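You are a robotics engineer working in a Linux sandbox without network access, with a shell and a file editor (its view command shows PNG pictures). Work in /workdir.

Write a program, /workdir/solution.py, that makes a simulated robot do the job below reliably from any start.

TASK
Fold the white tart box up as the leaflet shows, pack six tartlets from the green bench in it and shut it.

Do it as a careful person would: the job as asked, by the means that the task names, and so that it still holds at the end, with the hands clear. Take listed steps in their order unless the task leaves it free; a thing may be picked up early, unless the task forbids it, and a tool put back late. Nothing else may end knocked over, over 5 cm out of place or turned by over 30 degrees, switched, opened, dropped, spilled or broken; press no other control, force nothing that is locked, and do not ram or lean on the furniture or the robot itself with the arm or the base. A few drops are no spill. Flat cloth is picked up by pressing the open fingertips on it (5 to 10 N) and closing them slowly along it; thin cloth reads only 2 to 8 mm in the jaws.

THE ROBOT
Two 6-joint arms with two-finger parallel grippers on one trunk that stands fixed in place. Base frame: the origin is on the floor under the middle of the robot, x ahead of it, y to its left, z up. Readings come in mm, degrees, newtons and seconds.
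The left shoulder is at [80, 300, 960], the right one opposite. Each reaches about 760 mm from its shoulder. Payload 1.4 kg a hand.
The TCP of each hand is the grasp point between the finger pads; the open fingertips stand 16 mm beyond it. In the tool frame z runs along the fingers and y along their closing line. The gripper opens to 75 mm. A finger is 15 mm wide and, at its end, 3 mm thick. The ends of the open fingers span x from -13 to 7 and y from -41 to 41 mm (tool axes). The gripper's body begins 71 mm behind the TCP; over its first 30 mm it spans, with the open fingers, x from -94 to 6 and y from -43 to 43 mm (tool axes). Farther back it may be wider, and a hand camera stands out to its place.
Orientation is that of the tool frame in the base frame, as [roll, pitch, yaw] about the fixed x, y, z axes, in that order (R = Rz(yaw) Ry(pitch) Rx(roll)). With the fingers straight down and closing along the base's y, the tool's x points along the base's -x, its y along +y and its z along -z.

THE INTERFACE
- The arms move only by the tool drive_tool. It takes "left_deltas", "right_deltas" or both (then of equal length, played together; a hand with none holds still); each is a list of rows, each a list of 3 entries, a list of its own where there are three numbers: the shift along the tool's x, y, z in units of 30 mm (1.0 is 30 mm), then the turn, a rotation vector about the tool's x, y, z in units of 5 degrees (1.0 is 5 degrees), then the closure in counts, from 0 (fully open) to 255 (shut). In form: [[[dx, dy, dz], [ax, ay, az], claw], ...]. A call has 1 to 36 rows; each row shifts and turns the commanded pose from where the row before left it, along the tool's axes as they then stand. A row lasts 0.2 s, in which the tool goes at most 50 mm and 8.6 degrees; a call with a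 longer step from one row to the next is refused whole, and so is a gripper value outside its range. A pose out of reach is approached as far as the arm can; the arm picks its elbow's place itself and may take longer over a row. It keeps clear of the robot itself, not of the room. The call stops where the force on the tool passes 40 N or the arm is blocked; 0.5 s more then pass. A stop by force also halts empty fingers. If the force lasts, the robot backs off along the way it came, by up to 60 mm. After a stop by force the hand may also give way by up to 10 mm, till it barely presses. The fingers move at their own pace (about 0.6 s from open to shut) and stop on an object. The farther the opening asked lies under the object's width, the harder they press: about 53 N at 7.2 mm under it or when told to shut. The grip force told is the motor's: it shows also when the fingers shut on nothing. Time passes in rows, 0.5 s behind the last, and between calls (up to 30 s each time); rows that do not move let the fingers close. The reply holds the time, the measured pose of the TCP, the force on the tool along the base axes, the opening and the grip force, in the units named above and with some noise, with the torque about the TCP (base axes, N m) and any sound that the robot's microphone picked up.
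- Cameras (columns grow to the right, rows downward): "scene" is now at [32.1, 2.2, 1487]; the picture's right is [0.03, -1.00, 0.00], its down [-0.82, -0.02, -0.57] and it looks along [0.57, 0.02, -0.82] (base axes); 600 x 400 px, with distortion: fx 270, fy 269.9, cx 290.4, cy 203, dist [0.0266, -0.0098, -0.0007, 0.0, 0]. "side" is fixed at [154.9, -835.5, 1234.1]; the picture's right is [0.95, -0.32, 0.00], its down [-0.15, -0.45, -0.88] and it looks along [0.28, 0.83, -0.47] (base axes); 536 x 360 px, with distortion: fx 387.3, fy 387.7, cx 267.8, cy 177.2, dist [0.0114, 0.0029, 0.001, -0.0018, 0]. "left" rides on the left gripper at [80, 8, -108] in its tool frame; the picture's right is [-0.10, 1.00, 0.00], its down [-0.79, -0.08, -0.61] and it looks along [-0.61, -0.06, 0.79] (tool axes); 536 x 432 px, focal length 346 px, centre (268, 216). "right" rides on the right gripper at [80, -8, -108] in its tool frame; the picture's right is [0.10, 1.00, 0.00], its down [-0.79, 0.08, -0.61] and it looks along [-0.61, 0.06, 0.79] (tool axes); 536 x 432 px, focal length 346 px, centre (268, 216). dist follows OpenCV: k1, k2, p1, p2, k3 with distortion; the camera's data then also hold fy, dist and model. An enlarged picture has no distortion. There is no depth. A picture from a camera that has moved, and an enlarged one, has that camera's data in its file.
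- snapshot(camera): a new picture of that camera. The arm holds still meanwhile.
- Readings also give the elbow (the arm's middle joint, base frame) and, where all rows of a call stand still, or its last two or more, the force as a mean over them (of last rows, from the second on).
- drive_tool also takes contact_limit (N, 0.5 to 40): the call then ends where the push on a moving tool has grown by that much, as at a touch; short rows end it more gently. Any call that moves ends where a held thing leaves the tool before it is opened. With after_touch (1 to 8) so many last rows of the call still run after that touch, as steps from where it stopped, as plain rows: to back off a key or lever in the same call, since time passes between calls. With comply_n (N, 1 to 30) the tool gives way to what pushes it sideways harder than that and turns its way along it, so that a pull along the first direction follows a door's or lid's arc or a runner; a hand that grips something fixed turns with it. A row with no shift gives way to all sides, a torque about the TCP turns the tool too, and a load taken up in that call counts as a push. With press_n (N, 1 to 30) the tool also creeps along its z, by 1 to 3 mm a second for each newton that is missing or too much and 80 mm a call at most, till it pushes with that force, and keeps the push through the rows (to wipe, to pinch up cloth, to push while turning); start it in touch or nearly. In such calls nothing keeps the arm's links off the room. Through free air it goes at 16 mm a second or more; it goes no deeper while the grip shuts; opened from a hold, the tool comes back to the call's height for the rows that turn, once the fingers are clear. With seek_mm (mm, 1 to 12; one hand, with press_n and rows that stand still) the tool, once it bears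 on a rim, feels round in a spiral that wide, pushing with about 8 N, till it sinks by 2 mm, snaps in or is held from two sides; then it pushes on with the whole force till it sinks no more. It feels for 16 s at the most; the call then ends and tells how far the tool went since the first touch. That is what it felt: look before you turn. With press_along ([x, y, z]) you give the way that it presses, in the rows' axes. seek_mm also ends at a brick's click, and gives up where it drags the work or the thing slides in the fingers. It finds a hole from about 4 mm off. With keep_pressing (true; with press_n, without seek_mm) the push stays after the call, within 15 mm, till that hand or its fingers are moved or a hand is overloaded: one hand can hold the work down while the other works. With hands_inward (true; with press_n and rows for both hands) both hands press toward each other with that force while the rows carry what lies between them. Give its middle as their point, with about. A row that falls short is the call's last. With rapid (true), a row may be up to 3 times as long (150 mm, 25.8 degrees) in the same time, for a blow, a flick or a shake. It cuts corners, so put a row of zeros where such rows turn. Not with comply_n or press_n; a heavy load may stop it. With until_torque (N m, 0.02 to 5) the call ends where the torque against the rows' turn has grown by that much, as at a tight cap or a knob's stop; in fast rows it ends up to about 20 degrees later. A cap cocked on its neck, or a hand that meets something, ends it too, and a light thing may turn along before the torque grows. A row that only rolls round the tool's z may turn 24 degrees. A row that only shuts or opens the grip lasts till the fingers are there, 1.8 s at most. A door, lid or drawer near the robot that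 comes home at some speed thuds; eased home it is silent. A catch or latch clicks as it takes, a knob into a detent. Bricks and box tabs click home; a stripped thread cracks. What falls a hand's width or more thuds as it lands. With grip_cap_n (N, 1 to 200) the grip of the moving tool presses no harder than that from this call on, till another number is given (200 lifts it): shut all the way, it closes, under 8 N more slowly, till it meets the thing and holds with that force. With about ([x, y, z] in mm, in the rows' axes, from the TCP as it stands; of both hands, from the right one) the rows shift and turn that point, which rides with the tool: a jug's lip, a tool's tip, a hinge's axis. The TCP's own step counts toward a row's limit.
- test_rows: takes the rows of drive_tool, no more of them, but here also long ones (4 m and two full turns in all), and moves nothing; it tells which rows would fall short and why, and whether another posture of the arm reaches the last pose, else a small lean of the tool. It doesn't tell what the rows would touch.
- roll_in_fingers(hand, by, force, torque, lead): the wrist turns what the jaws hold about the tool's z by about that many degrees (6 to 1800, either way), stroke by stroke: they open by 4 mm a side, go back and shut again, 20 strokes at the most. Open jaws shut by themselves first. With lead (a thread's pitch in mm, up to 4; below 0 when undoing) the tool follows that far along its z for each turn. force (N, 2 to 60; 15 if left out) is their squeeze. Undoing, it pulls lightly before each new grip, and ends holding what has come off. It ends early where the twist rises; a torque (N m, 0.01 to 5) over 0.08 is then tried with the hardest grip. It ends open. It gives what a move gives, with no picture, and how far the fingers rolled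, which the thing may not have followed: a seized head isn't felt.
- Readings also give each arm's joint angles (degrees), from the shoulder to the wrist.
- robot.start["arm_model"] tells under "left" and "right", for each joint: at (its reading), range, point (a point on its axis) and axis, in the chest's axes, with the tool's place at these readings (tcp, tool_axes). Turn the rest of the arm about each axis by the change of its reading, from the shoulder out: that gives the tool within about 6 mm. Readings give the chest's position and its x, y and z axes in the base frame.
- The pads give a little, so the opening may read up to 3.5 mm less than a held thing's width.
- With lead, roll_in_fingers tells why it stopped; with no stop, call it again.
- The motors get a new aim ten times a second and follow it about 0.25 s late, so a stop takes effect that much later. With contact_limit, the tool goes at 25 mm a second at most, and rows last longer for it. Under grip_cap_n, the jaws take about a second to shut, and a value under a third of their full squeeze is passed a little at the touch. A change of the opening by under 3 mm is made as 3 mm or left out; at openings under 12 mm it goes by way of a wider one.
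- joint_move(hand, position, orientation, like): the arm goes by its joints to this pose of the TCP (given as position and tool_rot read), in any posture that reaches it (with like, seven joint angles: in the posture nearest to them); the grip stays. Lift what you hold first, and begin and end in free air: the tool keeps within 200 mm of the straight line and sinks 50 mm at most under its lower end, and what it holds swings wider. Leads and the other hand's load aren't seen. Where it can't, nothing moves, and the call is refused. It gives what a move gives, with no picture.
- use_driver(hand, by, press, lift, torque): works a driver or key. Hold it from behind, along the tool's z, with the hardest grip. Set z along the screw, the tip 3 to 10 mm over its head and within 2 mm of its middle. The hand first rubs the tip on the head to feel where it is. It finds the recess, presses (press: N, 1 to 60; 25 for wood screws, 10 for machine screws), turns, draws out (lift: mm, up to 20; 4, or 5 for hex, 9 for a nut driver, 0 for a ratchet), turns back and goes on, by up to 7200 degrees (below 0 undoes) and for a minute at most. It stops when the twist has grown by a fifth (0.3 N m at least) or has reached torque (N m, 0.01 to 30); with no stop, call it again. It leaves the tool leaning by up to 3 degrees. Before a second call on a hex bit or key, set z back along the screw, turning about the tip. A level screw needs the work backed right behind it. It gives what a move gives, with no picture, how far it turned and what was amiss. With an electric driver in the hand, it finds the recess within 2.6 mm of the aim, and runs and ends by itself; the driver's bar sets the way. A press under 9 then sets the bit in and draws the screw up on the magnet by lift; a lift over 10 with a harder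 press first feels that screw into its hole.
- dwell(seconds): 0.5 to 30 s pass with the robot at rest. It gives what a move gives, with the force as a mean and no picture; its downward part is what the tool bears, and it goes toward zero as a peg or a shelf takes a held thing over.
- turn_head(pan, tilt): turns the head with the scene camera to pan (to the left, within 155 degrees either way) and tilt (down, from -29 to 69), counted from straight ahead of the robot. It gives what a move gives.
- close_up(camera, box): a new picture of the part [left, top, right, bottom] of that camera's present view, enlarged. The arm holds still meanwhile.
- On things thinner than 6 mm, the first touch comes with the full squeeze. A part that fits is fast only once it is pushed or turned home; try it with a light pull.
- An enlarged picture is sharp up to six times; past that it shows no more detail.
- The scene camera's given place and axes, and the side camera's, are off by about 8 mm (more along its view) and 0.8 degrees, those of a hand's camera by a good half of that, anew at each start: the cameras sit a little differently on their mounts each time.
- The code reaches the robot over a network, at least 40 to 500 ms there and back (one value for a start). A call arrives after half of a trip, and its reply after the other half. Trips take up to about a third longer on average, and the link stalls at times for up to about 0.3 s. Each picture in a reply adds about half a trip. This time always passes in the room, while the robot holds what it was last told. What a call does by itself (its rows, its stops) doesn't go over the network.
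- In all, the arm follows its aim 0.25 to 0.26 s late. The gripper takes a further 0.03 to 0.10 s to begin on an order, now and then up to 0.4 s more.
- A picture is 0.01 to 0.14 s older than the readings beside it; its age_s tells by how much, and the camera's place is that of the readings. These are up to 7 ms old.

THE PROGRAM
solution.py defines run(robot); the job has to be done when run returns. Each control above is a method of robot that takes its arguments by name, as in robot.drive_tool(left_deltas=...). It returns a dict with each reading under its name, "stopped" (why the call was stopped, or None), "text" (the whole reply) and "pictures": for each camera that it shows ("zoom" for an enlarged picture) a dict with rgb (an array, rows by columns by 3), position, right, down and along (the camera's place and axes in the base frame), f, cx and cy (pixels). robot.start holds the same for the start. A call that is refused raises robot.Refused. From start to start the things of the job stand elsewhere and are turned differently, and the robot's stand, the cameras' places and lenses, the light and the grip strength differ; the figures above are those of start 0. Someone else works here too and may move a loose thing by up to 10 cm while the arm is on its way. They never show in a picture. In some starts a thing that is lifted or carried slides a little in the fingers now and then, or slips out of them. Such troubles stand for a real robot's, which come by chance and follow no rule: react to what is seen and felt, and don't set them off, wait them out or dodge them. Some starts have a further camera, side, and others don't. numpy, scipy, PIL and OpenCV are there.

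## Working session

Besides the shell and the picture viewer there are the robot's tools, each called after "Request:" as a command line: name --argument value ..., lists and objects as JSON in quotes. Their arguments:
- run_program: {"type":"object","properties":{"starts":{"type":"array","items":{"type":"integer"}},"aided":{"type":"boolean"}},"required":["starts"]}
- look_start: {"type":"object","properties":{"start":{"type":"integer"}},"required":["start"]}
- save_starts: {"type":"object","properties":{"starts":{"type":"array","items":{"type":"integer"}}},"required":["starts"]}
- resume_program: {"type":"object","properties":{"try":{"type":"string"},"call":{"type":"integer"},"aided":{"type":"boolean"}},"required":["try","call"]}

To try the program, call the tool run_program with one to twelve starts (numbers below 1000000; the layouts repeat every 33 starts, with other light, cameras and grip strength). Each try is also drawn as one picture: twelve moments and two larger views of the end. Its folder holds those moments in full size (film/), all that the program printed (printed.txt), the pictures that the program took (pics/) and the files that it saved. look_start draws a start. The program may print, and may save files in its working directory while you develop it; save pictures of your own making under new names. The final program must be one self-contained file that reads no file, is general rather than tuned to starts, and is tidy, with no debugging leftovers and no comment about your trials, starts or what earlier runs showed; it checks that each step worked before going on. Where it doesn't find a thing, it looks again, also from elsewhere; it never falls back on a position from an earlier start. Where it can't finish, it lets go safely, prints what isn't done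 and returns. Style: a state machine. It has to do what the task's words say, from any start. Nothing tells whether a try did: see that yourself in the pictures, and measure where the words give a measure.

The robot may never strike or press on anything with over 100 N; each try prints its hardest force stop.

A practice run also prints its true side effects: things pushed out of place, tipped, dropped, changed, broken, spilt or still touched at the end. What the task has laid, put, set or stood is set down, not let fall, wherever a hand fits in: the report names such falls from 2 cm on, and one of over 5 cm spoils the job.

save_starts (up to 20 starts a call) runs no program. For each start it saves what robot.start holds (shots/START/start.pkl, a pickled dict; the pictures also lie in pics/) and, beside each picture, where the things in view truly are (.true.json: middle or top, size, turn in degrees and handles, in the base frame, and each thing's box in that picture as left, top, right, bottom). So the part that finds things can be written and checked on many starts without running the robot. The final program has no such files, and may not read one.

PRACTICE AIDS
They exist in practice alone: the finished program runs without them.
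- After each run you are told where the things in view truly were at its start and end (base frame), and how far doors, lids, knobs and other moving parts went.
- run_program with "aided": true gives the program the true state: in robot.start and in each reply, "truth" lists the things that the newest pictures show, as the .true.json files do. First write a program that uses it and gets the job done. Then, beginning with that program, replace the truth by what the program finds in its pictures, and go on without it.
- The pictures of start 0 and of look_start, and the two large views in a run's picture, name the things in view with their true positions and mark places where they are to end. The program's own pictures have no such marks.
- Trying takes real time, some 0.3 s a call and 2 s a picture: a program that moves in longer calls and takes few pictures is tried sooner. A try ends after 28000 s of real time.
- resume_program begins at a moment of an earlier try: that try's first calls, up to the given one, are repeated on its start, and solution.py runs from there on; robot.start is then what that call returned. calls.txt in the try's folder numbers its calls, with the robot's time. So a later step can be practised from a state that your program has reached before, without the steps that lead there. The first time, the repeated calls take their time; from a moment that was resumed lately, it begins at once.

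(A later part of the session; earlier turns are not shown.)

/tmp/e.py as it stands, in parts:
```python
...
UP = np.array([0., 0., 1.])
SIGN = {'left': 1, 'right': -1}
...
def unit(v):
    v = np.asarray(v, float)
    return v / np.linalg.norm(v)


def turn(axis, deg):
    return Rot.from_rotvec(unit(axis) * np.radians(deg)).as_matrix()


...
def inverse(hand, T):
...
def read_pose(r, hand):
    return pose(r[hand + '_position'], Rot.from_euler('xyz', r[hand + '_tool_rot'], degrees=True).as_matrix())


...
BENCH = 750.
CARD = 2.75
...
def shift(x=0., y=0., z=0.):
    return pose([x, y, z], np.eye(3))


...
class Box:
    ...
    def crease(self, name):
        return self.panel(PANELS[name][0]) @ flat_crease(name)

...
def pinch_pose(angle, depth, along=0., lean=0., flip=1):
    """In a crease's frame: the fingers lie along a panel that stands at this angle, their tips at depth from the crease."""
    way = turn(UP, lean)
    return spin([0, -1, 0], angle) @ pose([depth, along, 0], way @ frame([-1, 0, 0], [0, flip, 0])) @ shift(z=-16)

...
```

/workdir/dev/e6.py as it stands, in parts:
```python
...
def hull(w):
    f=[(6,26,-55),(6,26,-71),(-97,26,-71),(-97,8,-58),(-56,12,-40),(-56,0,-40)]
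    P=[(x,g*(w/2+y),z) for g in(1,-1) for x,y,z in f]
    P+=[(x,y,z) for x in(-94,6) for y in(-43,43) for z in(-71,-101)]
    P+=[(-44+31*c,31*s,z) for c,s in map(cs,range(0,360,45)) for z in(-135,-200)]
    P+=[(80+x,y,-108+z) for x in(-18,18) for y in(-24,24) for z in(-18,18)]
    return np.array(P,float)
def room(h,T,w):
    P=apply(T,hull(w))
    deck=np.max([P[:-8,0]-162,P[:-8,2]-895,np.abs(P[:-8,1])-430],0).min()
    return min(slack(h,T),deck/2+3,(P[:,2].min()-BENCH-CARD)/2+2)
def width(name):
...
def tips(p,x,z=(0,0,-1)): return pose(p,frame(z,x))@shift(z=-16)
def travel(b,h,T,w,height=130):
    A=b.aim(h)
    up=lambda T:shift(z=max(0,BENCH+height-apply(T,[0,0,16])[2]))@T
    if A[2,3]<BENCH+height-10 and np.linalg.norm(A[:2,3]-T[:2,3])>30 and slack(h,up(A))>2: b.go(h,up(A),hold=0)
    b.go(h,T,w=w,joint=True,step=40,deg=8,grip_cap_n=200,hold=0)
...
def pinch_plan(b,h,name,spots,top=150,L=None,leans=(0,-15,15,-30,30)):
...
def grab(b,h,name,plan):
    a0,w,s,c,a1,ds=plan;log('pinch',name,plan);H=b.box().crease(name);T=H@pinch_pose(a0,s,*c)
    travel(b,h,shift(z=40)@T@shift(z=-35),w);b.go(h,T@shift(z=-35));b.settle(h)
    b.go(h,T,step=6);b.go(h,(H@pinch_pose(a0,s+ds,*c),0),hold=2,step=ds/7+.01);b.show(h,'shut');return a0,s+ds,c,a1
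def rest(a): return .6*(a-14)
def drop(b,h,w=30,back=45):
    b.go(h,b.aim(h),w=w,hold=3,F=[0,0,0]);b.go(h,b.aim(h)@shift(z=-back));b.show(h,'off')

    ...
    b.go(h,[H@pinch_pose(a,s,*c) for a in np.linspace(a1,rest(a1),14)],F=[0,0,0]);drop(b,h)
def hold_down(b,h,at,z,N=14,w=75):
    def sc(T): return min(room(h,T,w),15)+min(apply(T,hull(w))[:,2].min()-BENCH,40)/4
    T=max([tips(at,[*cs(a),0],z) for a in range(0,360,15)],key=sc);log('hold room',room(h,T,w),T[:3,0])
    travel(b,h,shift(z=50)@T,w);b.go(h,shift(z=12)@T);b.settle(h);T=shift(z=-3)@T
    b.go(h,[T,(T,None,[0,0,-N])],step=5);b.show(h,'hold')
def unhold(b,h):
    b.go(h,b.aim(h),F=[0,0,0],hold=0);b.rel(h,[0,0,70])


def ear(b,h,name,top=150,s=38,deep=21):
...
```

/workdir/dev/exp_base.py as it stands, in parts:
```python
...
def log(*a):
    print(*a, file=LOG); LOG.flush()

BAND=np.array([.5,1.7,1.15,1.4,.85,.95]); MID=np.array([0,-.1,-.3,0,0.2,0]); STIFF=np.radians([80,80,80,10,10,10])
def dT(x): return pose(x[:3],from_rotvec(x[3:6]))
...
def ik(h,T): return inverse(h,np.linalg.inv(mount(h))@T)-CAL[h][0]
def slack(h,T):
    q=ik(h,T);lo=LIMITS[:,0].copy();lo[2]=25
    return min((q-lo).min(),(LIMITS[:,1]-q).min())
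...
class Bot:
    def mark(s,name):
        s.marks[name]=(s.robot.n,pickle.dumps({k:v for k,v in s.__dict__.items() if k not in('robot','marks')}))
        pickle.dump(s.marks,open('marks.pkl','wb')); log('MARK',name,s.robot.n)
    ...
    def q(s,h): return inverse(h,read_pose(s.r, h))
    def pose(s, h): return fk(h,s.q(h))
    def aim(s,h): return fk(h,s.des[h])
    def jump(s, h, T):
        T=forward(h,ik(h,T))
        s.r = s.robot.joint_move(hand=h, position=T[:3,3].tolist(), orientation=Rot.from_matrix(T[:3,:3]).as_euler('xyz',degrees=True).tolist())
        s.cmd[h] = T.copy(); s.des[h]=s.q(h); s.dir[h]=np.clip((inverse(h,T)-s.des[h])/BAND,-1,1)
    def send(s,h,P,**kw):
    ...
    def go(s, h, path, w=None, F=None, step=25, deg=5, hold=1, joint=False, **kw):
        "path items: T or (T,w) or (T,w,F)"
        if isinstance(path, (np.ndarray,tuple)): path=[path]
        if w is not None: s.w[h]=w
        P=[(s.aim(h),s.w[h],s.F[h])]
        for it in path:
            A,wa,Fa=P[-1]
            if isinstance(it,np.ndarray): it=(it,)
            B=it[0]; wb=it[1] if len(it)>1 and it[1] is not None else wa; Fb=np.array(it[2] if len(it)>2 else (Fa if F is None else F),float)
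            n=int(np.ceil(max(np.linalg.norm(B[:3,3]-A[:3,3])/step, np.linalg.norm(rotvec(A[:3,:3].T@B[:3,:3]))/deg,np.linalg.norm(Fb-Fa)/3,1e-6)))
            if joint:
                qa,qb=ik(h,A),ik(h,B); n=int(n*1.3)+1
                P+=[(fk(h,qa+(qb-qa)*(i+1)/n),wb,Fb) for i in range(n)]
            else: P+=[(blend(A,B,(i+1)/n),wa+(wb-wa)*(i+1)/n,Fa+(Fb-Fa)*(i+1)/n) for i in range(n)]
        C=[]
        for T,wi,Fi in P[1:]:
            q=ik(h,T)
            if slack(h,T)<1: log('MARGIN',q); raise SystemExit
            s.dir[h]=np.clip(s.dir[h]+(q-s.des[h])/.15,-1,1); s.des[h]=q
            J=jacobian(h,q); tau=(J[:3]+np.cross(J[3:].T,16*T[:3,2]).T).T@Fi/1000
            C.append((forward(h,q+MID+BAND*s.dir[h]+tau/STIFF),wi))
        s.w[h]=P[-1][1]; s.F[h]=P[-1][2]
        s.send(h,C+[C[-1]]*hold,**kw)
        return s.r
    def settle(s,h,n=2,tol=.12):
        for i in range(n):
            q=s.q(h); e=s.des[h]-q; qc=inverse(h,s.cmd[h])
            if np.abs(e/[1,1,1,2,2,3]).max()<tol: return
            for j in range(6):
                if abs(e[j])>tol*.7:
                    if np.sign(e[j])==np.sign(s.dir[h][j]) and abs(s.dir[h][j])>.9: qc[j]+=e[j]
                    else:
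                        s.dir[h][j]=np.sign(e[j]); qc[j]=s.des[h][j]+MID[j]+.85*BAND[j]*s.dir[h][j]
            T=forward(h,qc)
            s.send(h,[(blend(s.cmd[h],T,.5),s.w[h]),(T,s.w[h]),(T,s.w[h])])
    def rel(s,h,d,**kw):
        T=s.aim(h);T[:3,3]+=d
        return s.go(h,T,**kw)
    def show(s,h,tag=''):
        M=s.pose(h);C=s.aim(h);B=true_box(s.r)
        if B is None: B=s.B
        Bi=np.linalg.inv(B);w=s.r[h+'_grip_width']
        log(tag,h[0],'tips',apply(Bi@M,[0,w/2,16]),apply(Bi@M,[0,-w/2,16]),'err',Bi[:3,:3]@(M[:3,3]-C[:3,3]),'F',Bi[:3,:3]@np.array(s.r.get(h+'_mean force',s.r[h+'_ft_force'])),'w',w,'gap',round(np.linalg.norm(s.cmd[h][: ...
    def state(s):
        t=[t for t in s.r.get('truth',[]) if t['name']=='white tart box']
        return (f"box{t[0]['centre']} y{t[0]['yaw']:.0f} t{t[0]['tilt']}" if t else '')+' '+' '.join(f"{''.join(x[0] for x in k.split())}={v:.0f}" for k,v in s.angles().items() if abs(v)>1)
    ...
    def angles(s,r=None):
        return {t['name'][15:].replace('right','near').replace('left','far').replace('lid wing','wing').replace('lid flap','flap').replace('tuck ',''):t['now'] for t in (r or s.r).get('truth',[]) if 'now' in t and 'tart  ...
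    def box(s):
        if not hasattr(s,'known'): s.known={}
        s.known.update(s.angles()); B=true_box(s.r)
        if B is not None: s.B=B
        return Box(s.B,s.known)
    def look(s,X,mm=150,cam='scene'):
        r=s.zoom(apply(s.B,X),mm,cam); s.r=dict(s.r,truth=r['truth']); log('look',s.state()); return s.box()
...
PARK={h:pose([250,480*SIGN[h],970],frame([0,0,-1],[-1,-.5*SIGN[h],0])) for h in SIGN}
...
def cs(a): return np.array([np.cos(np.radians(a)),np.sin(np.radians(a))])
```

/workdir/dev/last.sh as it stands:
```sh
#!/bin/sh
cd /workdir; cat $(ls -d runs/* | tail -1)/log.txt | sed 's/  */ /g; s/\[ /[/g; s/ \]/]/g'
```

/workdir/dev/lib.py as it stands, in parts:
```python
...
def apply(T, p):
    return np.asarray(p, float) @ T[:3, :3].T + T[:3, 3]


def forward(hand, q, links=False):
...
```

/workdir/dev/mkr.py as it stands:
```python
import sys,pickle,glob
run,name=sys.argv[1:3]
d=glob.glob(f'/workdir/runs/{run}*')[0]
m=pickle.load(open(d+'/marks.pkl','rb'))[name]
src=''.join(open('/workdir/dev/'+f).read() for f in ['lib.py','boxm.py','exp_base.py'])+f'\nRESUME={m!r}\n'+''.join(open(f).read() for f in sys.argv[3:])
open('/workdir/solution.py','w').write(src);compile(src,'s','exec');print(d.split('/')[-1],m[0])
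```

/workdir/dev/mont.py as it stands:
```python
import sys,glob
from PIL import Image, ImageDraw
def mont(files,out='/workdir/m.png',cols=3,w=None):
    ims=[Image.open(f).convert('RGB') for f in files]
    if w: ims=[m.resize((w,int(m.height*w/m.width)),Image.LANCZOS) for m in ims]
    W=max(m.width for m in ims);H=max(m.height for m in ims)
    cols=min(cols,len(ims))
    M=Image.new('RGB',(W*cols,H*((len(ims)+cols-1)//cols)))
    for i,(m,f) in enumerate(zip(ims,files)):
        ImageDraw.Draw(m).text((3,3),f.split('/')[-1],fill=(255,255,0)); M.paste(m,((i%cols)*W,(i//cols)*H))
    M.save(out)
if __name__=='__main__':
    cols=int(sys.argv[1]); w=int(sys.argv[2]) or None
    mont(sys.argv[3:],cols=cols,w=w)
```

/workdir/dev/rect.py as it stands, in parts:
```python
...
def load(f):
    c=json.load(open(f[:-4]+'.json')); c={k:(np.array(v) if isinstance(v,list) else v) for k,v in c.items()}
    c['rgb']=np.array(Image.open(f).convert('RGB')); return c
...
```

```bash
cd /workdir; cat > dev/t.py <<'EOF'
import sys; sys.path.insert(0,'/workdir/dev')
from lib import *
np.set_printoptions(precision=2,suppress=True,linewidth=200)
for st in (0,3):
    D=pickle.load(open(f'/workdir/runs/030_start{st}/data.pkl','rb'))
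    for h in ('left','right'):
        d=[x for x in D if x[0]==h]
        qc=np.array([x[1] for x in d]);qm=np.array([x[2] for x in d]);qd=np.array([x[3] for x in d]);dr=np.array([x[4] for x in d])
        off=qc-qm
        print(st,h,len(d),'err rms',(qm-qd).std(0),'mean',(qm-qd).mean(0))
        # gravity-ish features
        def feats(q):
            T,P,A=forward(h,q,True); com=apply(T,[-30,0,-110])
            return np.array([np.cross(com-P[j],[0,0,-1])@A[j]/1000 for j in range(6)])
        G=np.array([feats(q) for q in qm])
        for j in range(6):
            ok=np.abs(dr[:,j])>.95
            A=np.c_[dr[:,j],np.ones(len(d)),G[:,j],dr[:,j]*np.abs(G[:,j])][ok]
            c=np.linalg.lstsq(A,off[ok,j],rcond=None)[0]; r=off[ok,j]-A@c
            c2=np.linalg.lstsq(A[:,:2],off[ok,j],rcond=None)[0]; r2=off[ok,j]-A[:,:2]@c2
            print('  J',j+1,'n',ok.sum(),'band,mid',c2,'rms',round(r2.std(),2),'| with g',c,'rms',round(r.std(),2),'Grange',G[:,j].min().round(2),G[:,j].max().round(2))
EOF
python3 dev/t.py; ls start0/pics; ls runs
```

```text
0 left 56 err rms [0.24 0.42 0.4  0.43 0.37 0.26] mean [ 0.06 -0.01  0.02 -0.03  0.36 -0.02]
  J 1 n 50 band,mid [ 0.38 -0.07] rms 0.21 | with g [ 0.38 -0.07  0.    0.  ] rms 0.21 Grange 0.0 0.0
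  J 2 n 49 band,mid [ 1.49 -0.08] rms 0.34 | with g [ 0.56  0.44 -1.74  2.82] rms 0.23 Grange 0.2 0.46
  J 3 n 48 band,mid [ 1.   -0.32] rms 0.37 | with g [-0.19  0.02 -1.25  4.89] rms 0.34 Grange 0.16 0.29
  J 4 n 53 band,mid [1.37 0.01] rms 0.39 | with g [ 1.38  0.01 -0.3  -0.17] rms 0.39 Grange -0.06 0.09
  J 5 n 52 band,mid [ 1.17 -0.13] rms 0.21 | with g [ 1.11 -0.17 -4.19  2.64] rms 0.19 Grange -0.04 0.03
  J 6 n 53 band,mid [0.85 0.02] rms 0.24 | with g [ 0.86  0.02  0.2  -2.38] rms 0.24 Grange -0.01 0.01
0 right 56 err rms [0.14 0.46 0.26 0.3  0.22 0.18] mean [-0.04  0.01 -0.04 -0.05  0.2  -0.03]
  J 1 n 52 band,mid [0.43 0.04] rms 0.12 | with g [0.43 0.04 0.   0.  ] rms 0.12 Grange 0.0 0.0
  J 2 n 50 band,mid [ 1.44 -0.08] rms 0.36 | with g [ 0.09  0.12 -0.88  4.01] rms 0.25 Grange 0.19 0.46
  J 3 n 47 band,mid [ 1.1  -0.28] rms 0.26 | with g [ 1.03 -0.11 -0.69  0.3 ] rms 0.26 Grange 0.16 0.31
  J 4 n 51 band,mid [1.34 0.03] rms 0.3 | with g [ 1.27  0.05 -0.11  1.94] rms 0.29 Grange -0.06 0.09
  J 5 n 53 band,mid [ 1.02 -0.  ] rms 0.14 | with g [ 0.99 -0.   -0.14  1.44] rms 0.14 Grange -0.04 0.05
  J 6 n 52 band,mid [1.03 0.01] rms 0.16 | with g [ 1.04  0.01 -6.56 -3.47] rms 0.16 Grange -0.01 0.01
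3 left 56 err rms [0.25 0.43 0.32 0.43 0.39 0.25] mean [ 0.07 -0.05  0.02 -0.14  0.33  0.  ]
  J 1 n 50 band,mid [ 0.29 -0.12] rms 0.16 | with g [ 0.29 -0.12  0.    0.  ] rms 0.16 Grange 0.0 0.0
  J 2 n 50 band,mid [ 1.42 -0.06] rms 0.31 | with g [ 0.5   0.23 -1.06  2.72] rms 0.22 Grange 0.2 0.46
  J 3 n 48 band,mid [ 0.98 -0.31] rms 0.28 | with g [ 0.6  -0.74  1.83  1.61] rms 0.26 Grange 0.16 0.29
  J 4 n 53 band,mid [1.08 0.1 ] rms 0.28 | with g [1.   0.12 0.78 3.15] rms 0.27 Grange -0.06 0.09
  J 5 n 52 band,mid [ 1.16 -0.11] rms 0.26 | with g [ 1.12 -0.15 -4.87  1.36] rms 0.23 Grange -0.04 0.03
  J 6 n 53 band,mid [0.82 0.01] rms 0.2 | with g [  0.88   0.02  -1.95 -11.12] rms 0.2 Grange -0.01 0.01
3 right 56 err rms [0.11 0.43 0.32 0.28 0.17 0.2 ] mean [-0.01  0.08 -0.07 -0.07  0.17 -0.1 ]
  J 1 n 52 band,mid [0.5  0.02] rms 0.11 | with g [0.5  0.02 0.   0.  ] rms 0.11 Grange 0.0 0.0
  J 2 n 50 band,mid [ 1.45 -0.12] rms 0.34 | with g [ 0.12 -0.01 -0.59  3.93] rms 0.22 Grange 0.19 0.46
  J 3 n 47 band,mid [ 1.02 -0.23] rms 0.28 | with g [ 0.73  0.47 -2.83  1.14] rms 0.25 Grange 0.17 0.31
  J 4 n 51 band,mid [1.37 0.05] rms 0.27 | with g [ 1.32  0.07 -0.34  1.45] rms 0.26 Grange -0.06 0.09
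  J 5 n 53 band,mid [0.95 0.03] rms 0.14 | with g [ 0.92  0.02 -0.98  1.06] rms 0.14 Grange -0.04 0.05
  J 6 n 52 band,mid [1.01 0.09] rms 0.2 | with g [  1.06   0.1   -5.49 -12.36] rms 0.19 Grange -0.01 0.01
000_left.json
000_left.png
000_right.json
000_right.png
000_scene.json
000_scene.png
000_side.json
000_side.png
002_start0
003_start0
004_start0
005_start0
005_start1
005_start7
006_start0
007_start0
008_start0
009_start0
010_start0
011_start0
012_start0
013_start0
014_start0
015_start0
016_start0
017_start0
018_start0
019_start0
020_start0
021_start0
022_start0
023_start0
024_start0
025_start0
026_start0
027_start0
028_start0
029_start0
030_start0
030_start3
```

View /workdir/start0/pics/000_scene.png

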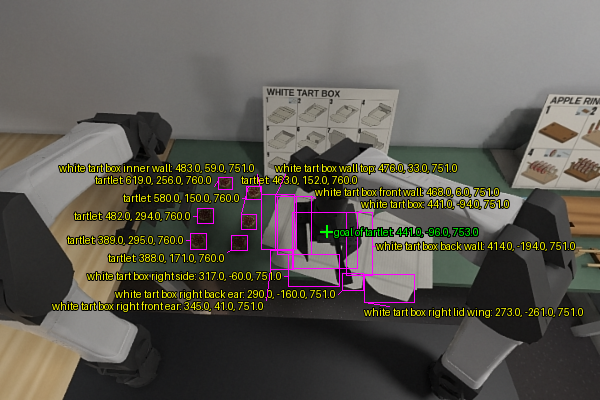

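```bash
cd /workdir
python3 - <<'EOF'
s=open('/workdir/dev/exp_base.py').read()
s=s.replace("""BAND=np.array([.5,1.7,1.15,1.4,.85,.95]); MID=np.array([0,-.1,-.3,0,0.2,0]); STIFF""","""BANDS={'left':[.35,.3,.45,1.25,1.15,.85],'right':[.46,.3,.45,1.35,.98,1.02]}
def band(h,q):
    T,P,A=forward(h,q,True);G=np.abs(np.sum(np.cross(apply(T,[-30,0,-110])-P,UP)*A,1))/1000
    return BANDS[h]+G*[0,3.4,2.4,0,0,0]
MID=np.array([0,-.09,-.3,.03,-.05,0]); STIFF""")
s=s.replace("np.clip((inverse(h,T)-s.des[h])/BAND,-1,1)","np.clip((inverse(h,T)-s.des[h])/band(h,s.des[h]),-1,1)")
s=s.replace("q+MID+BAND*s.dir[h]+tau/STIFF","q+MID+band(h,q)*s.dir[h]+tau/STIFF")
s=s.replace(".85*BAND[j]*s.dir[h][j]",".85*band(h,q)[j]*s.dir[h][j]")
open('/workdir/dev/exp_base.py','w').write(s)
s=open('/workdir/dev/e6.py').read()
s=s.replace('''def room(h,T,w):
    P=apply(T,hull(w))
    deck=np.max([P[:-8,0]-162,P[:-8,2]-895,np.abs(P[:-8,1])-430],0).min()
    return min(slack(h,T),deck/2+3,(P[:,2].min()-BENCH-CARD)/2+2)''','''OTHER={'left':'right','right':'left'}
BOT=[None]
def balls(h,T,w):
    S=np.array([(0,g*(w/2+3),4,12) for g in(1,-1)]+[(-14,g*(w/2+8),-22,22) for g in(1,-1)]+[(-30,g*(w/2+10),-50,36) for g in(1,-1)]+[(-20,0,-85,48),(-65,0,-85,48),(-44,0,-130,45),(-44,0,-166,42),(45,0,-108,25),(80,0,-108,32)],float)
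    P=forward(h,ik(h,T),True)[1]
    L=np.vstack([np.linspace(P[4],P[3],3),np.linspace(P[3],P[2],7)[1:],np.linspace(P[2],P[1],5)[1:]])
    return np.vstack([apply(T,S[:,:3]),L]),np.r_[S[:,3],np.full(len(L),48.)]
def gap(h,T,w,To=None,wo=0):
    b=BOT[0];o=OTHER[h];A,ra=balls(h,T,w);B,rb=balls(o,*((b.aim(o),b.w[o]) if To is None else (To,wo)))
    return (np.linalg.norm(A[:,None]-B,axis=2)-ra[:,None]-rb).min()
def room(h,T,w):
    P=apply(T,hull(w))
    deck=np.max([P[:-8,0]-162,P[:-8,2]-895,np.abs(P[:-8,1])-430],0).min()
    return min(slack(h,T),deck/2+3,(P[:,2].min()-BENCH-CARD)/2+2,gap(h,T,w)/3)''')
open('/workdir/dev/e6.py','w').write(s)
EOF
cat > dev/x.py <<'EOF'
def run(robot):
    b=Bot(robot);BOT[0]=b;b.strict=True
    for name,spot in (('far front ear',[45,-150,CARD]),('near front ear',[-60,-150,CARD])):
        X=b.look([0,-60,0],150);at=apply(X.place,spot);d=unit((at-[60,300,0])*[1,1,0]);d=unit(d+[0,-1,0])
        hold_down(b,'left',at,unit(d-UP*1.1),N=16,w=0)
        b.look([0,-60,0],150)
        ear(b,'right',name)
        b.rel('right',[0,0,30]);unhold(b,'left');b.look([0,-60,0],150);b.mark(name.split()[0]+'ear')
EOF
python3 dev/mkr.py 026 far dev/e6.py dev/x.py
```

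```text
026_start0 84
```

Request:
resume_program --try "026_start0" --call 84 --aided true

```text
start 0: the program ran to its end; ended at 222 s after 19 calls; force stops 0; side effects: none; picture: runs/031_start0/film.png
truly, at the start (base frame, mm): white tart box middle [441.0, -94.0, 751.0], turned 165.0 degrees; tartlet middle [388.0, 171.0, 760.0], turned -89.0 degrees; white tart box inside top [441.0, -96.0, 753.0], turned 165.0 degrees; tartlet middle [389.0, 295.0, 760.0], turned -41.0 degrees; tartlet middle [580.0, 150.0, 760.0], turned 87.0 degrees; tartlet middle [463.0, 152.0, 760.0], turned -25.0 degrees; tartlet middle [619.0, 256.0, 760.0], turned 123.0 degrees; tartlet middle [482.0, 294.0, 760.0], turned 22.0 degrees; white tart box right side middle [317.0, -60.0, 751.0], turned to 0.0 degrees (shut 90.0, open 0.0); white tart box right back ear middle [290.0, -160.0, 751.0], turned to 0.0 degrees (shut 90.0, open 0.0); white tart box right front ear middle [345.0, 41.0, 751.0], turned to -0.0 degrees (shut 90.0, open 0.0); white tart box back wall middle [414.0, -194.0, 751.0], turned to -0.0 degrees (shut 90.0, open 0.0); white tart box right lid wing middle [273.0, -261.0, 751.0], turned to 0.0 degrees (shut 90.0, open 0.0); white tart box front wall middle [468.0, 6.0, 751.0], turned to -0.0 degrees (shut 90.0, open 0.0); white tart box wall top middle [476.0, 33.0, 751.0], turned to -0.0 degrees (shut 90.0, open 0.0); white tart box inner wall middle [483.0, 59.0, 751.0], turned to -0.0 degrees (shut 90.0, open 0.0)
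truly, at the end (base frame, mm): white tart box middle [512.0, -213.0, 752.0], turned -91.0 degrees; tartlet middle [388.0, 171.0, 760.0], turned -89.0 degrees; white tart box inside top [514.0, -213.0, 753.0], turned -91.0 degrees; tartlet middle [389.0, 295.0, 760.0], turned -41.0 degrees; tartlet middle [537.0, 176.0, 760.0], turned 178.0 degrees; tartlet middle [463.0, 152.0, 760.0], turned -25.0 degrees; tartlet middle [547.0, 294.0, 760.0], turned -105.0 degrees; tartlet middle [482.0, 294.0, 760.0], turned 22.0 degrees; white tart box left front ear middle [410.0, -98.0, 775.0], turned to -1.2 degrees (shut 90.0, open 0.0); white tart box left side middle [515.0, -101.0, 775.0], turned to 72.2 degrees (shut 90.0, open 0.0); white tart box front wall middle [409.0, -210.0, 752.0], turned to 0.0 degrees (shut 90.0, open 0.0); white tart box wall top middle [381.0, -210.0, 752.0], turned to -0.6 degrees (shut 90.0, open 0.0); white tart box inner wall middle [353.0, -209.0, 752.0], turned to -0.7 degrees (shut 90.0, open 0.0); white tart box left back ear middle [618.0, -103.0, 775.0], turned to -1.3 degrees (shut 90.0, open 0.0); white tart box right front ear middle [405.0, -322.0, 776.0], turned to -10.9 degrees (shut 90.0, open 0.0); white tart box back wall middle [616.0, -215.0, 752.0], turned to 0.2 degrees (shut 90.0, open 0.0)
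truly, parts that move: white tart box right side turns from 90 (shut) to 0 (open) degrees: 0 at the start, 0 to 85.2 on the way, 85.2 at the end; white tart box right back ear turns from 90 (shut) to 0 (open) degrees: 0 at the start, 0 to 0 on the way, 0 at the end; white tart box right front ear turns from 90 (shut) to 0 (open) degrees: -0 at the start, -10.9 to -0 on the way, -10.9 at the end; white tart box back wall turns from 90 (shut) to 0 (open) degrees: -0 at the start, -0 to 2.3 on the way, 0.2 at the end; white tart box right lid wing turns from 90 (shut) to 0 (open) degrees: 0 at the start, 0 to 0 on the way, 0 at the end; white tart box front wall turns from 90 (shut) to 0 (open) degrees: -0 at the start, -0.9 to 0.2 on the way, 0 at the end; white tart box wall top turns from 90 (shut) to 0 (open) degrees: -0 at the start, -1.5 to -0 on the way, -0.6 at the end; white tart box inner wall turns from 90 (shut) to 0 (open) degrees: -0 at the start, -1.4 to 0.2 on the way, -0.7 at the end
```

```bash
cd /workdir; dev/last.sh
```

```text
look box[345.0, -182.0, 752.0] y-179 t0 fs=72
hold room 19.504584348676588 [-1. 0. -0.3]
SOUND left hand out of reach, approached as far as the arm can: row 7 (row 7: the arm would meet the robot's body; short by 15.0 mm and 3.0 degrees)
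hold l tips [45.8 -152.2 -0.9] [45.8 -152.2 -0.9] err [2.5 -0.4 -0.7] F [4.6 -6.9 16.6] w 0.0 gap 96 box[343.0, -184.0, 764.0] y-179 t15 fs=63 nfe=-11
look box[343.0, -184.0, 764.0] y-179 t15 fs=63 nfe=-11
far front ear -1.0 (90, 1, 15) 3.26902629046971
shut r tips [-106.5 -112.3 19.6] [-104.3 -112.3 19.7] err [-3.6 1.7 -7.4] F [-10.3 -0.9 -0.1] w 2.2 gap 18 box[345.0, -184.0, 756.0] y-179 t6 ffe=-2 nfe=-11 fs=83 ns=85
47 r tips [-102.3 -111.6 17.1] [-100.1 -111.4 17.3] err [8. -2.4 -10.] F [11. -4.1 2.8] w 2.2 gap 5 box[408.0, -235.0, 757.0] y-138 t3 ffe=3 iw=-1 fs=83 wt=-2 nfe=-11 bw=2
102 r tips [-103.2 -111.5 21.1] [-101. -111.3 21.1] err [3.4 -4.9 -6.2] F [6.3 -14.4 1.4] w 2.2 gap 2 box[526.0, -207.0, 759.0] y-83 t4 ffe=4 fs=87 wt=-2 iw=-1 nfe=-11 bw=2
150 r tips [-102.7 -109.7 17.9] [-100.5 -109.6 17.8] err [-5.9 -4. -9.4] F [5.9 12.8 -3.] w 2.2 gap 24 box[565.0, -108.0, 756.0] y-35 t3 ffe=4 wt=-2 fs=90 iw=-1 fbe=-2 nfe=-11 ns=85
off r tips [-120.9 -94.3 62.1] [-94.7 -96.1 62.3] err [-0.2 0.4 -8.5] F [2.9 -9.7 0.7] w 26.3 gap 6 box[512.0, -213.0, 752.0] y-91 t0 ffe=-1 fs=72 fbe=-1 nfe=-11
MARGIN [22.9 59.7 45.2 88.1 82.8 29.3]
```

```bash
cd /workdir; ls runs/031_start0/pics runs/031_start0/film | tail -30; tail -22 runs/031_start0/calls.txt | cut -c1-200; python3 dev/mont.py 2 600 $(ls runs/031_start0/pics/*zoom*.png | tail -3 | head -2)
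```

```text
runs/031_start0/film:
00_187s.png
01_187s.png
02_198s.png
03_198s.png
04_198s.png
05_209s.png
06_209s.png
07_221s.png
08_221s.png
09_221s.png
10_222s.png
11_222s.png

runs/031_start0/pics:
112_zoom.json
112_zoom.png
113_zoom.json
113_zoom.png
120_zoom.json
120_zoom.png
82 185.5 s drive_tool
83 186.8 s drive_tool
84 187.0 s close_up
85 187.3 s close_up
86 192.1 s drive_tool
87 193.4 s drive_tool
88 194.7 s drive_tool
89 195.9 s drive_tool
90 198.1 s drive_tool
91 198.2 s close_up
92 200.4 s drive_tool
93 201.7 s drive_tool
94 203.0 s drive_tool
95 204.3 s drive_tool
96 206.4 s drive_tool
97 208.5 s drive_tool
98 211.4 s drive_tool
99 213.7 s drive_tool
100 216.0 s drive_tool
101 219.1 s drive_tool
102 220.8 s drive_tool
103 222.2 s drive_tool
```

View /workdir/m.png

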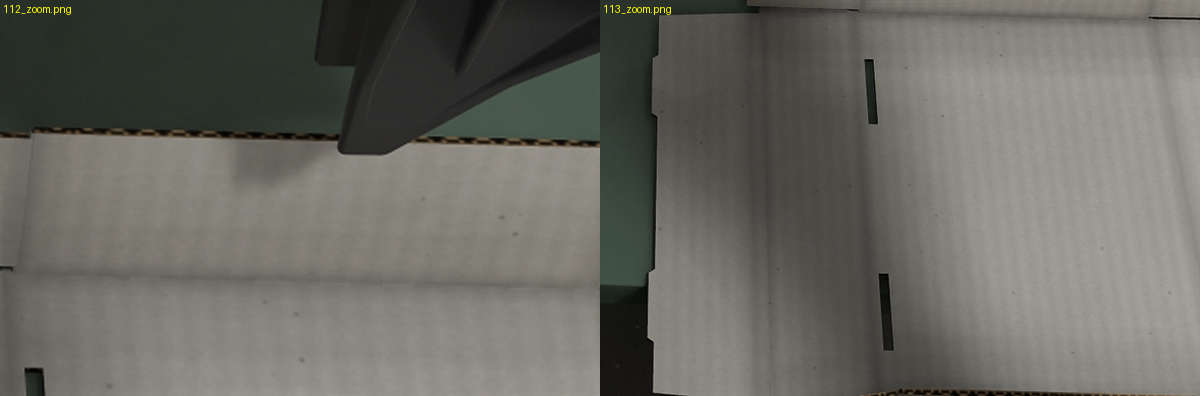

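```bash
cd /workdir
python3 - <<'EOF'
s=open('/workdir/dev/e6.py').read()
s=s.replace('''def gap(h,T,w,To=None,wo=0):
    b=BOT[0];o=OTHER[h];A,ra=balls(h,T,w);B,rb=balls(o,*((b.aim(o),b.w[o]) if To is None else (To,wo)))
    return (np.linalg.norm(A[:,None]-B,axis=2)-ra[:,None]-rb).min()
def room(h,T,w):
    P=apply(T,hull(w))
    deck=np.max([P[:-8,0]-162,P[:-8,2]-895,np.abs(P[:-8,1])-430],0).min()
    return min(slack(h,T),deck/2+3,(P[:,2].min()-BENCH-CARD)/2+2,gap(h,T,w)/3)''','''def cloud(h,poses,w):
    C=[balls(h,T,w) for T in poses];return np.vstack([c[0] for c in C]),np.concatenate([c[1] for c in C])
def gap(h,T,w,other=None):
    b=BOT[0];o=OTHER[h];A,ra=balls(h,T,w);B,rb=other or balls(o,b.aim(o),b.w[o])
    return (np.linalg.norm(A[:,None]-B,axis=2)-ra[:,None]-rb).min()
def room(h,T,w,other=None):
    P=apply(T,hull(w))
    deck=np.max([P[:-8,0]-162,P[:-8,2]-895,np.abs(P[:-8,1])-430],0).min()
    r=min(slack(h,T),deck/2+3,(P[:,2].min()-BENCH-CARD)/2+2)
    return r if other is False or r<0 else min(r,gap(h,T,w,other)/3)''')
i=s.index('def hold_down');
s=s[:i]+'''def hold_plan(h,spots,other,w=0,tilts=(0,15,25,35,45)):
    best=None
    for at in spots:
        az=np.degrees(np.arctan2(at[1]-300*SIGN[h],at[0]-60))
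        for t in tilts:
            for da in ((-30,0,30) if t else (0,)):
                z=[*(cs(az+da)*cs(t)[1]),-cs(t)[0]]
                for a in range(0,360,30):
                    T=tips(at,[*cs(a),0],z);r=room(h,T,w,other)
                    if r<3: continue
                    r=min(r,room(h,shift(z=45)@T,w,other),(apply(T,hull(w))[:,2].min()-BENCH-10)/2)
                    sc=min(r,10)-.12*t
                    if r>3 and (best is None or sc>best[0]): best=(sc,T,t,r)
    log('hold plan',best[2:],best[1][:3,0],best[1][:3,2]);return best[1]
def hold_down(b,h,T,N=10,w=0):
    travel(b,h,shift(z=45)@T,w);b.go(h,shift(z=10)@T);b.settle(h);T=shift(z=-3)@T
    b.go(h,[T,(T,None,[0,0,-N])],step=5);b.show(h,'hold')
def unhold(b,h):
    b.go(h,b.aim(h),F=[0,0,0],hold=0);b.rel(h,[0,0,45])
def park(b,h): travel(b,h,PARK[h],b.w[h])

def ear_pose(X,name,a,sig,f,l,s=38,deep=19):
    side=name.split()[0]+' side';H=Box(X.place,X.angles|{side:sig}).crease(name);up=np.sign(H[2,1])
    return H@pinch_pose(a,s,up*(46.7-deep),(90+l)*up,f)
def ear_plan(b,h,name,top=150):
    X=b.box();a0=X.angles[name];A=np.linspace(a0,top,10)
    def poses(c): return [ear_pose(X,name,a,*c)@shift(z=dz) for a,dz in [(a,0) for a in A]+[(a0,-55),(85,-45)]]
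    def sc(c): return min(8,min(room(h,T,20,False) for T in poses(c)))-.08*abs(c[0]-88)-.08*abs(c[2])
    c=max([(sig,f,l) for sig in(80,90,100,110) for f in(1,-1) for l in(0,-15,15)],key=sc);log(name,a0,c,sc(c))
    return c,poses(c)
def ear(b,h,name,c,top=150):
    X=b.box();a0=X.angles[name];A=np.linspace(a0,top,20);rho=X.angles[name.split()[0]+' side']
    at=lambda a,*c:ear_pose(X,name,a,*c)
    T=at(a0,*c);T0=T.copy();T0[:3,3]=at(a0,(rho+c[0])/2,*c[1:])[:3,3];w=26+abs(rho-c[0])*.6
    travel(b,h,T0@shift(z=-55),w);b.go(h,T0@shift(z=-30));b.settle(h);b.go(h,T0,step=6);b.go(h,(T,0),hold=3,step=3);b.show(h,'shut')
    for i,part in enumerate(np.array_split(A,3)):
        b.go(h,[at(a,*c) for a in part],deg=8);b.show(h,f'{part[-1]:.0f}')
        if b.box().angles[name]<part[-1]-30: raise SystemExit
    b.go(h,[at(a,*c) for a in np.linspace(top,rest(top+4),10)],deg=8);drop(b,h,26,45)
def carry(b,h,name,B):
    X=b.box();plan=pinch_plan(b,h,name,(0,),top=95);a0,s,c,a1=grab(b,h,name,plan)
    T=b.aim(h);b.go(h,B@np.linalg.inv(X.place)@T,step=10);drop(b,h)
'''
open('/workdir/dev/e6.py','w').write(s)
EOF
cat > dev/x.py <<'EOF'
def run(robot):
    b=Bot(robot);BOT[0]=b;b.strict=True
    b.look([0,-60,0],150);carry(b,'right','far side',pose([375,-190,750],turn(UP,180)));b.rel('right',[0,0,40]);b.mark('placed')
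    for name,spots in (('far front ear',[[40,-150,CARD]]),('near front ear',[[-60,-150,CARD]])):
        X=b.look([0,-60,0],150);c,P=ear_plan(b,'right',name)
        T=hold_plan('left',apply(X.place,spots),cloud('right',P,20))
        travel(b,'right',shift(z=20)@P[-2],30)
        hold_down(b,'left',T)
        b.look([0,-60,0],150)
        ear(b,'right',name,c)
        b.rel('right',[0,0,20]);unhold(b,'left');b.rel('left',[0,60,40]);b.look([0,-60,0],150);b.mark(name.split()[0]+'ear')
EOF
python3 dev/mkr.py 026 far dev/e6.py dev/x.py
```

```text
026_start0 84
```

Request:
resume_program --try "026_start0" --call 84 --aided true

```text
start 0: the program ran to its end; ended at 200 s after 9 calls; force stops 0; side effects: none; picture: runs/032_start0/film.png
truly, at the start (base frame, mm): white tart box middle [441.0, -94.0, 751.0], turned 165.0 degrees; tartlet middle [388.0, 171.0, 760.0], turned -89.0 degrees; white tart box inside top [441.0, -96.0, 753.0], turned 165.0 degrees; tartlet middle [389.0, 295.0, 760.0], turned -41.0 degrees; tartlet middle [580.0, 150.0, 760.0], turned 87.0 degrees; tartlet middle [463.0, 152.0, 760.0], turned -25.0 degrees; tartlet middle [619.0, 256.0, 760.0], turned 123.0 degrees; tartlet middle [482.0, 294.0, 760.0], turned 22.0 degrees; white tart box right side middle [317.0, -60.0, 751.0], turned to 0.0 degrees (shut 90.0, open 0.0); white tart box right back ear middle [290.0, -160.0, 751.0], turned to 0.0 degrees (shut 90.0, open 0.0); white tart box right front ear middle [345.0, 41.0, 751.0], turned to -0.0 degrees (shut 90.0, open 0.0); white tart box back wall middle [414.0, -194.0, 751.0], turned to -0.0 degrees (shut 90.0, open 0.0); white tart box right lid wing middle [273.0, -261.0, 751.0], turned to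 0.0 degrees (shut 90.0, open 0.0); white tart box front wall middle [468.0, 6.0, 751.0], turned to -0.0 degrees (shut 90.0, open 0.0); white tart box wall top middle [476.0, 33.0, 751.0], turned to -0.0 degrees (shut 90.0, open 0.0); white tart box inner wall middle [483.0, 59.0, 751.0], turned to -0.0 degrees (shut 90.0, open 0.0)
truly, at the end (base frame, mm): white tart box middle [370.0, -184.0, 752.0], turned 180.0 degrees; tartlet middle [388.0, 171.0, 760.0], turned -89.0 degrees; white tart box inside top [370.0, -186.0, 753.0], turned 180.0 degrees; tartlet middle [389.0, 295.0, 760.0], turned -41.0 degrees; tartlet middle [580.0, 150.0, 760.0], turned 87.0 degrees; tartlet middle [463.0, 152.0, 760.0], turned -25.0 degrees; tartlet middle [619.0, 256.0, 760.0], turned 123.0 degrees; tartlet middle [482.0, 294.0, 760.0], turned 22.0 degrees; white tart box left side middle [483.0, -184.0, 775.0], turned to 69.5 degrees (shut 90.0, open 0.0); white tart box left back ear middle [483.0, -287.0, 774.0], turned to -1.0 degrees (shut 90.0, open 0.0); white tart box left front ear middle [483.0, -79.0, 774.0], turned to -1.0 degrees (shut 90.0, open 0.0); white tart box back wall middle [370.0, -288.0, 752.0], turned to -0.0 degrees (shut 90.0, open 0.0); white tart box front wall middle [370.0, -80.0, 752.0], turned to 0.1 degrees (shut 90.0, open 0.0); white tart box wall top middle [370.0, -52.0, 752.0], turned to -0.0 degrees (shut 90.0, open 0.0); white tart box left lid wing middle [488.0, -390.0, 752.0], turned to 0.2 degrees (shut 90.0, open 0.0); white tart box inner wall middle [371.0, -25.0, 752.0], turned to -0.0 degrees (shut 90.0, open 0.0)
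truly, parts that move: white tart box right side turns from 90 (shut) to 0 (open) degrees: 0 at the start, 0 to 0 on the way, 0 at the end; white tart box right back ear turns from 90 (shut) to 0 (open) degrees: 0 at the start, 0 to 0 on the way, 0 at the end; white tart box right front ear turns from 90 (shut) to 0 (open) degrees: -0 at the start, -0 to -0 on the way, -0 at the end; white tart box back wall turns from 90 (shut) to 0 (open) degrees: -0 at the start, -0.2 to -0 on the way, -0 at the end; white tart box right lid wing turns from 90 (shut) to 0 (open) degrees: 0 at the start, 0 to 0 on the way, 0 at the end; white tart box front wall turns from 90 (shut) to 0 (open) degrees: -0 at the start, -0 to 0.2 on the way, 0.1 at the end; white tart box wall top turns from 90 (shut) to 0 (open) degrees: -0 at the start, -0 to -0 on the way, -0 at the end; white tart box inner wall turns from 90 (shut) to 0 (open) degrees: -0 at the start, -0 to -0 on the way, -0 at the end
```

```bash
cd /workdir; dev/last.sh
```

```text
look box[345.0, -182.0, 752.0] y-179 t0 fs=72
pinch far side (72.2, 18.0, 28.399999999999995, (0, -15, 1), 95.0, 0.0)
shut r tips [-111.2 2.6 18.8] [-109.1 2.6 19.6] err [6.3 2.4 -9.5] F [2.6 1.3 3.4] w 2.2 gap 9 box[340.0, -182.0, 752.0] y-179 t0 fs=70
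MARGIN [1. 64.9 44.5 87.9 74.7 93.2]
```

```bash
cd /workdir; python3 - <<'EOF'
s=open('/workdir/dev/exp_base.py').read()
s=s.replace("""'gap',round(np.linalg.norm(s.cmd[h][:3,3]-read_pose(s.r,h)[:3,3])),s.state())""","""s.state())
        if getattr(s,'verbose',0): log('   qerr',s.q(h)-s.des[h],'dir',s.dir[h],'cmd-q',inverse(h,s.cmd[h])-s.q(h),'q',s.q(h).round())""")
open('/workdir/dev/exp_base.py','w').write(s)
s=open('/workdir/dev/e6.py').read()
s=s.replace("""    T=b.aim(h);b.go(h,B@np.linalg.inv(X.place)@T,step=10);drop(b,h)""","""    T=X.crease(name)@pinch_pose(92,s,*c);b.go(h,T);b.go(h,B@np.linalg.inv(X.place)@T,step=10);b.show(h,'moved');drop(b,h,50)""")
s=s.replace("b.go(h,T@shift(z=-35));b.settle(h)\n    b.go(h,T,step=6);","b.go(h,T@shift(z=-35));b.show(h,'pre');b.settle(h);b.show(h,'settled')\n    b.go(h,T,step=6);b.show(h,'down');")
open('/workdir/dev/e6.py','w').write(s)
EOF
sed -i 's/b.strict=True$/b.strict=True;b.verbose=1/; s/b.mark(.placed.)/b.mark("placed");b.verbose=0/' dev/x.py
python3 dev/mkr.py 026 far dev/e6.py dev/x.py
```

```text
026_start0 84
```

Request:
resume_program --try "026_start0" --call 84 --aided true

```text
start 0: the program ran to its end; ended at 273 s after 54 calls; force stops 0; side effects: none; picture: runs/033_start0/film.png
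truly, at the start (base frame, mm): white tart box middle [441.0, -94.0, 751.0], turned 165.0 degrees; tartlet middle [388.0, 171.0, 760.0], turned -89.0 degrees; white tart box inside top [441.0, -96.0, 753.0], turned 165.0 degrees; tartlet middle [389.0, 295.0, 760.0], turned -41.0 degrees; tartlet middle [580.0, 150.0, 760.0], turned 87.0 degrees; tartlet middle [463.0, 152.0, 760.0], turned -25.0 degrees; tartlet middle [619.0, 256.0, 760.0], turned 123.0 degrees; tartlet middle [482.0, 294.0, 760.0], turned 22.0 degrees; white tart box right side middle [317.0, -60.0, 751.0], turned to 0.0 degrees (shut 90.0, open 0.0); white tart box right back ear middle [290.0, -160.0, 751.0], turned to 0.0 degrees (shut 90.0, open 0.0); white tart box right front ear middle [345.0, 41.0, 751.0], turned to -0.0 degrees (shut 90.0, open 0.0); white tart box back wall middle [414.0, -194.0, 751.0], turned to -0.0 degrees (shut 90.0, open 0.0); white tart box right lid wing middle [273.0, -261.0, 751.0], turned to 0.0 degrees (shut 90.0, open 0.0); white tart box front wall middle [468.0, 6.0, 751.0], turned to -0.0 degrees (shut 90.0, open 0.0); white tart box wall top middle [476.0, 33.0, 751.0], turned to -0.0 degrees (shut 90.0, open 0.0); white tart box inner wall middle [483.0, 59.0, 751.0], turned to -0.0 degrees (shut 90.0, open 0.0)
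truly, at the end (base frame, mm): white tart box middle [388.0, -191.0, 752.0], turned -173.0 degrees; tartlet middle [388.0, 171.0, 760.0], turned -89.0 degrees; white tart box inside top [388.0, -193.0, 753.0], turned -173.0 degrees; tartlet middle [389.0, 295.0, 760.0], turned -41.0 degrees; tartlet middle [580.0, 150.0, 760.0], turned 87.0 degrees; tartlet middle [463.0, 152.0, 760.0], turned -25.0 degrees; tartlet middle [619.0, 256.0, 760.0], turned 123.0 degrees; tartlet middle [482.0, 294.0, 760.0], turned 22.0 degrees; white tart box right front ear middle [264.0, -102.0, 776.0], turned to -10.9 degrees (shut 90.0, open 0.0); white tart box inner wall middle [368.0, -34.0, 752.0], turned to 0.7 degrees (shut 90.0, open 0.0); white tart box wall top middle [371.0, -61.0, 752.0], turned to 0.4 degrees (shut 90.0, open 0.0); white tart box front wall middle [375.0, -88.0, 752.0], turned to -1.3 degrees (shut 90.0, open 0.0); white tart box left front ear middle [463.0, -94.0, 785.0], turned to 67.3 degrees (shut 90.0, open 0.0); white tart box right side middle [283.0, -205.0, 777.0], turned to 84.6 degrees (shut 90.0, open 0.0); white tart box left side middle [500.0, -177.0, 775.0], turned to 70.5 degrees (shut 90.0, open 0.0); white tart box back wall middle [402.0, -294.0, 752.0], turned to 0.3 degrees (shut 90.0, open 0.0)
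truly, parts that move: white tart box right side turns from 90 (shut) to 0 (open) degrees: 0 at the start, 0 to 84.6 on the way, 84.6 at the end; white tart box right back ear turns from 90 (shut) to 0 (open) degrees: 0 at the start, -11.1 to 0 on the way, -11.1 at the end; white tart box right front ear turns from 90 (shut) to 0 (open) degrees: -0 at the start, -10.9 to -0 on the way, -10.9 at the end; white tart box back wall turns from 90 (shut) to 0 (open) degrees: -0 at the start, -0.3 to 0.3 on the way, 0.3 at the end; white tart box right lid wing turns from 90 (shut) to 0 (open) degrees: 0 at the start, 0 to 0 on the way, 0 at the end; white tart box front wall turns from 90 (shut) to 0 (open) degrees: -0 at the start, -3.4 to 8.7 on the way, -1.3 at the end; white tart box wall top turns from 90 (shut) to 0 (open) degrees: -0 at the start, -0.1 to 0.8 on the way, 0.4 at the end; white tart box inner wall turns from 90 (shut) to 0 (open) degrees: -0 at the start, -0 to 1.8 on the way, 0.7 at the end
```

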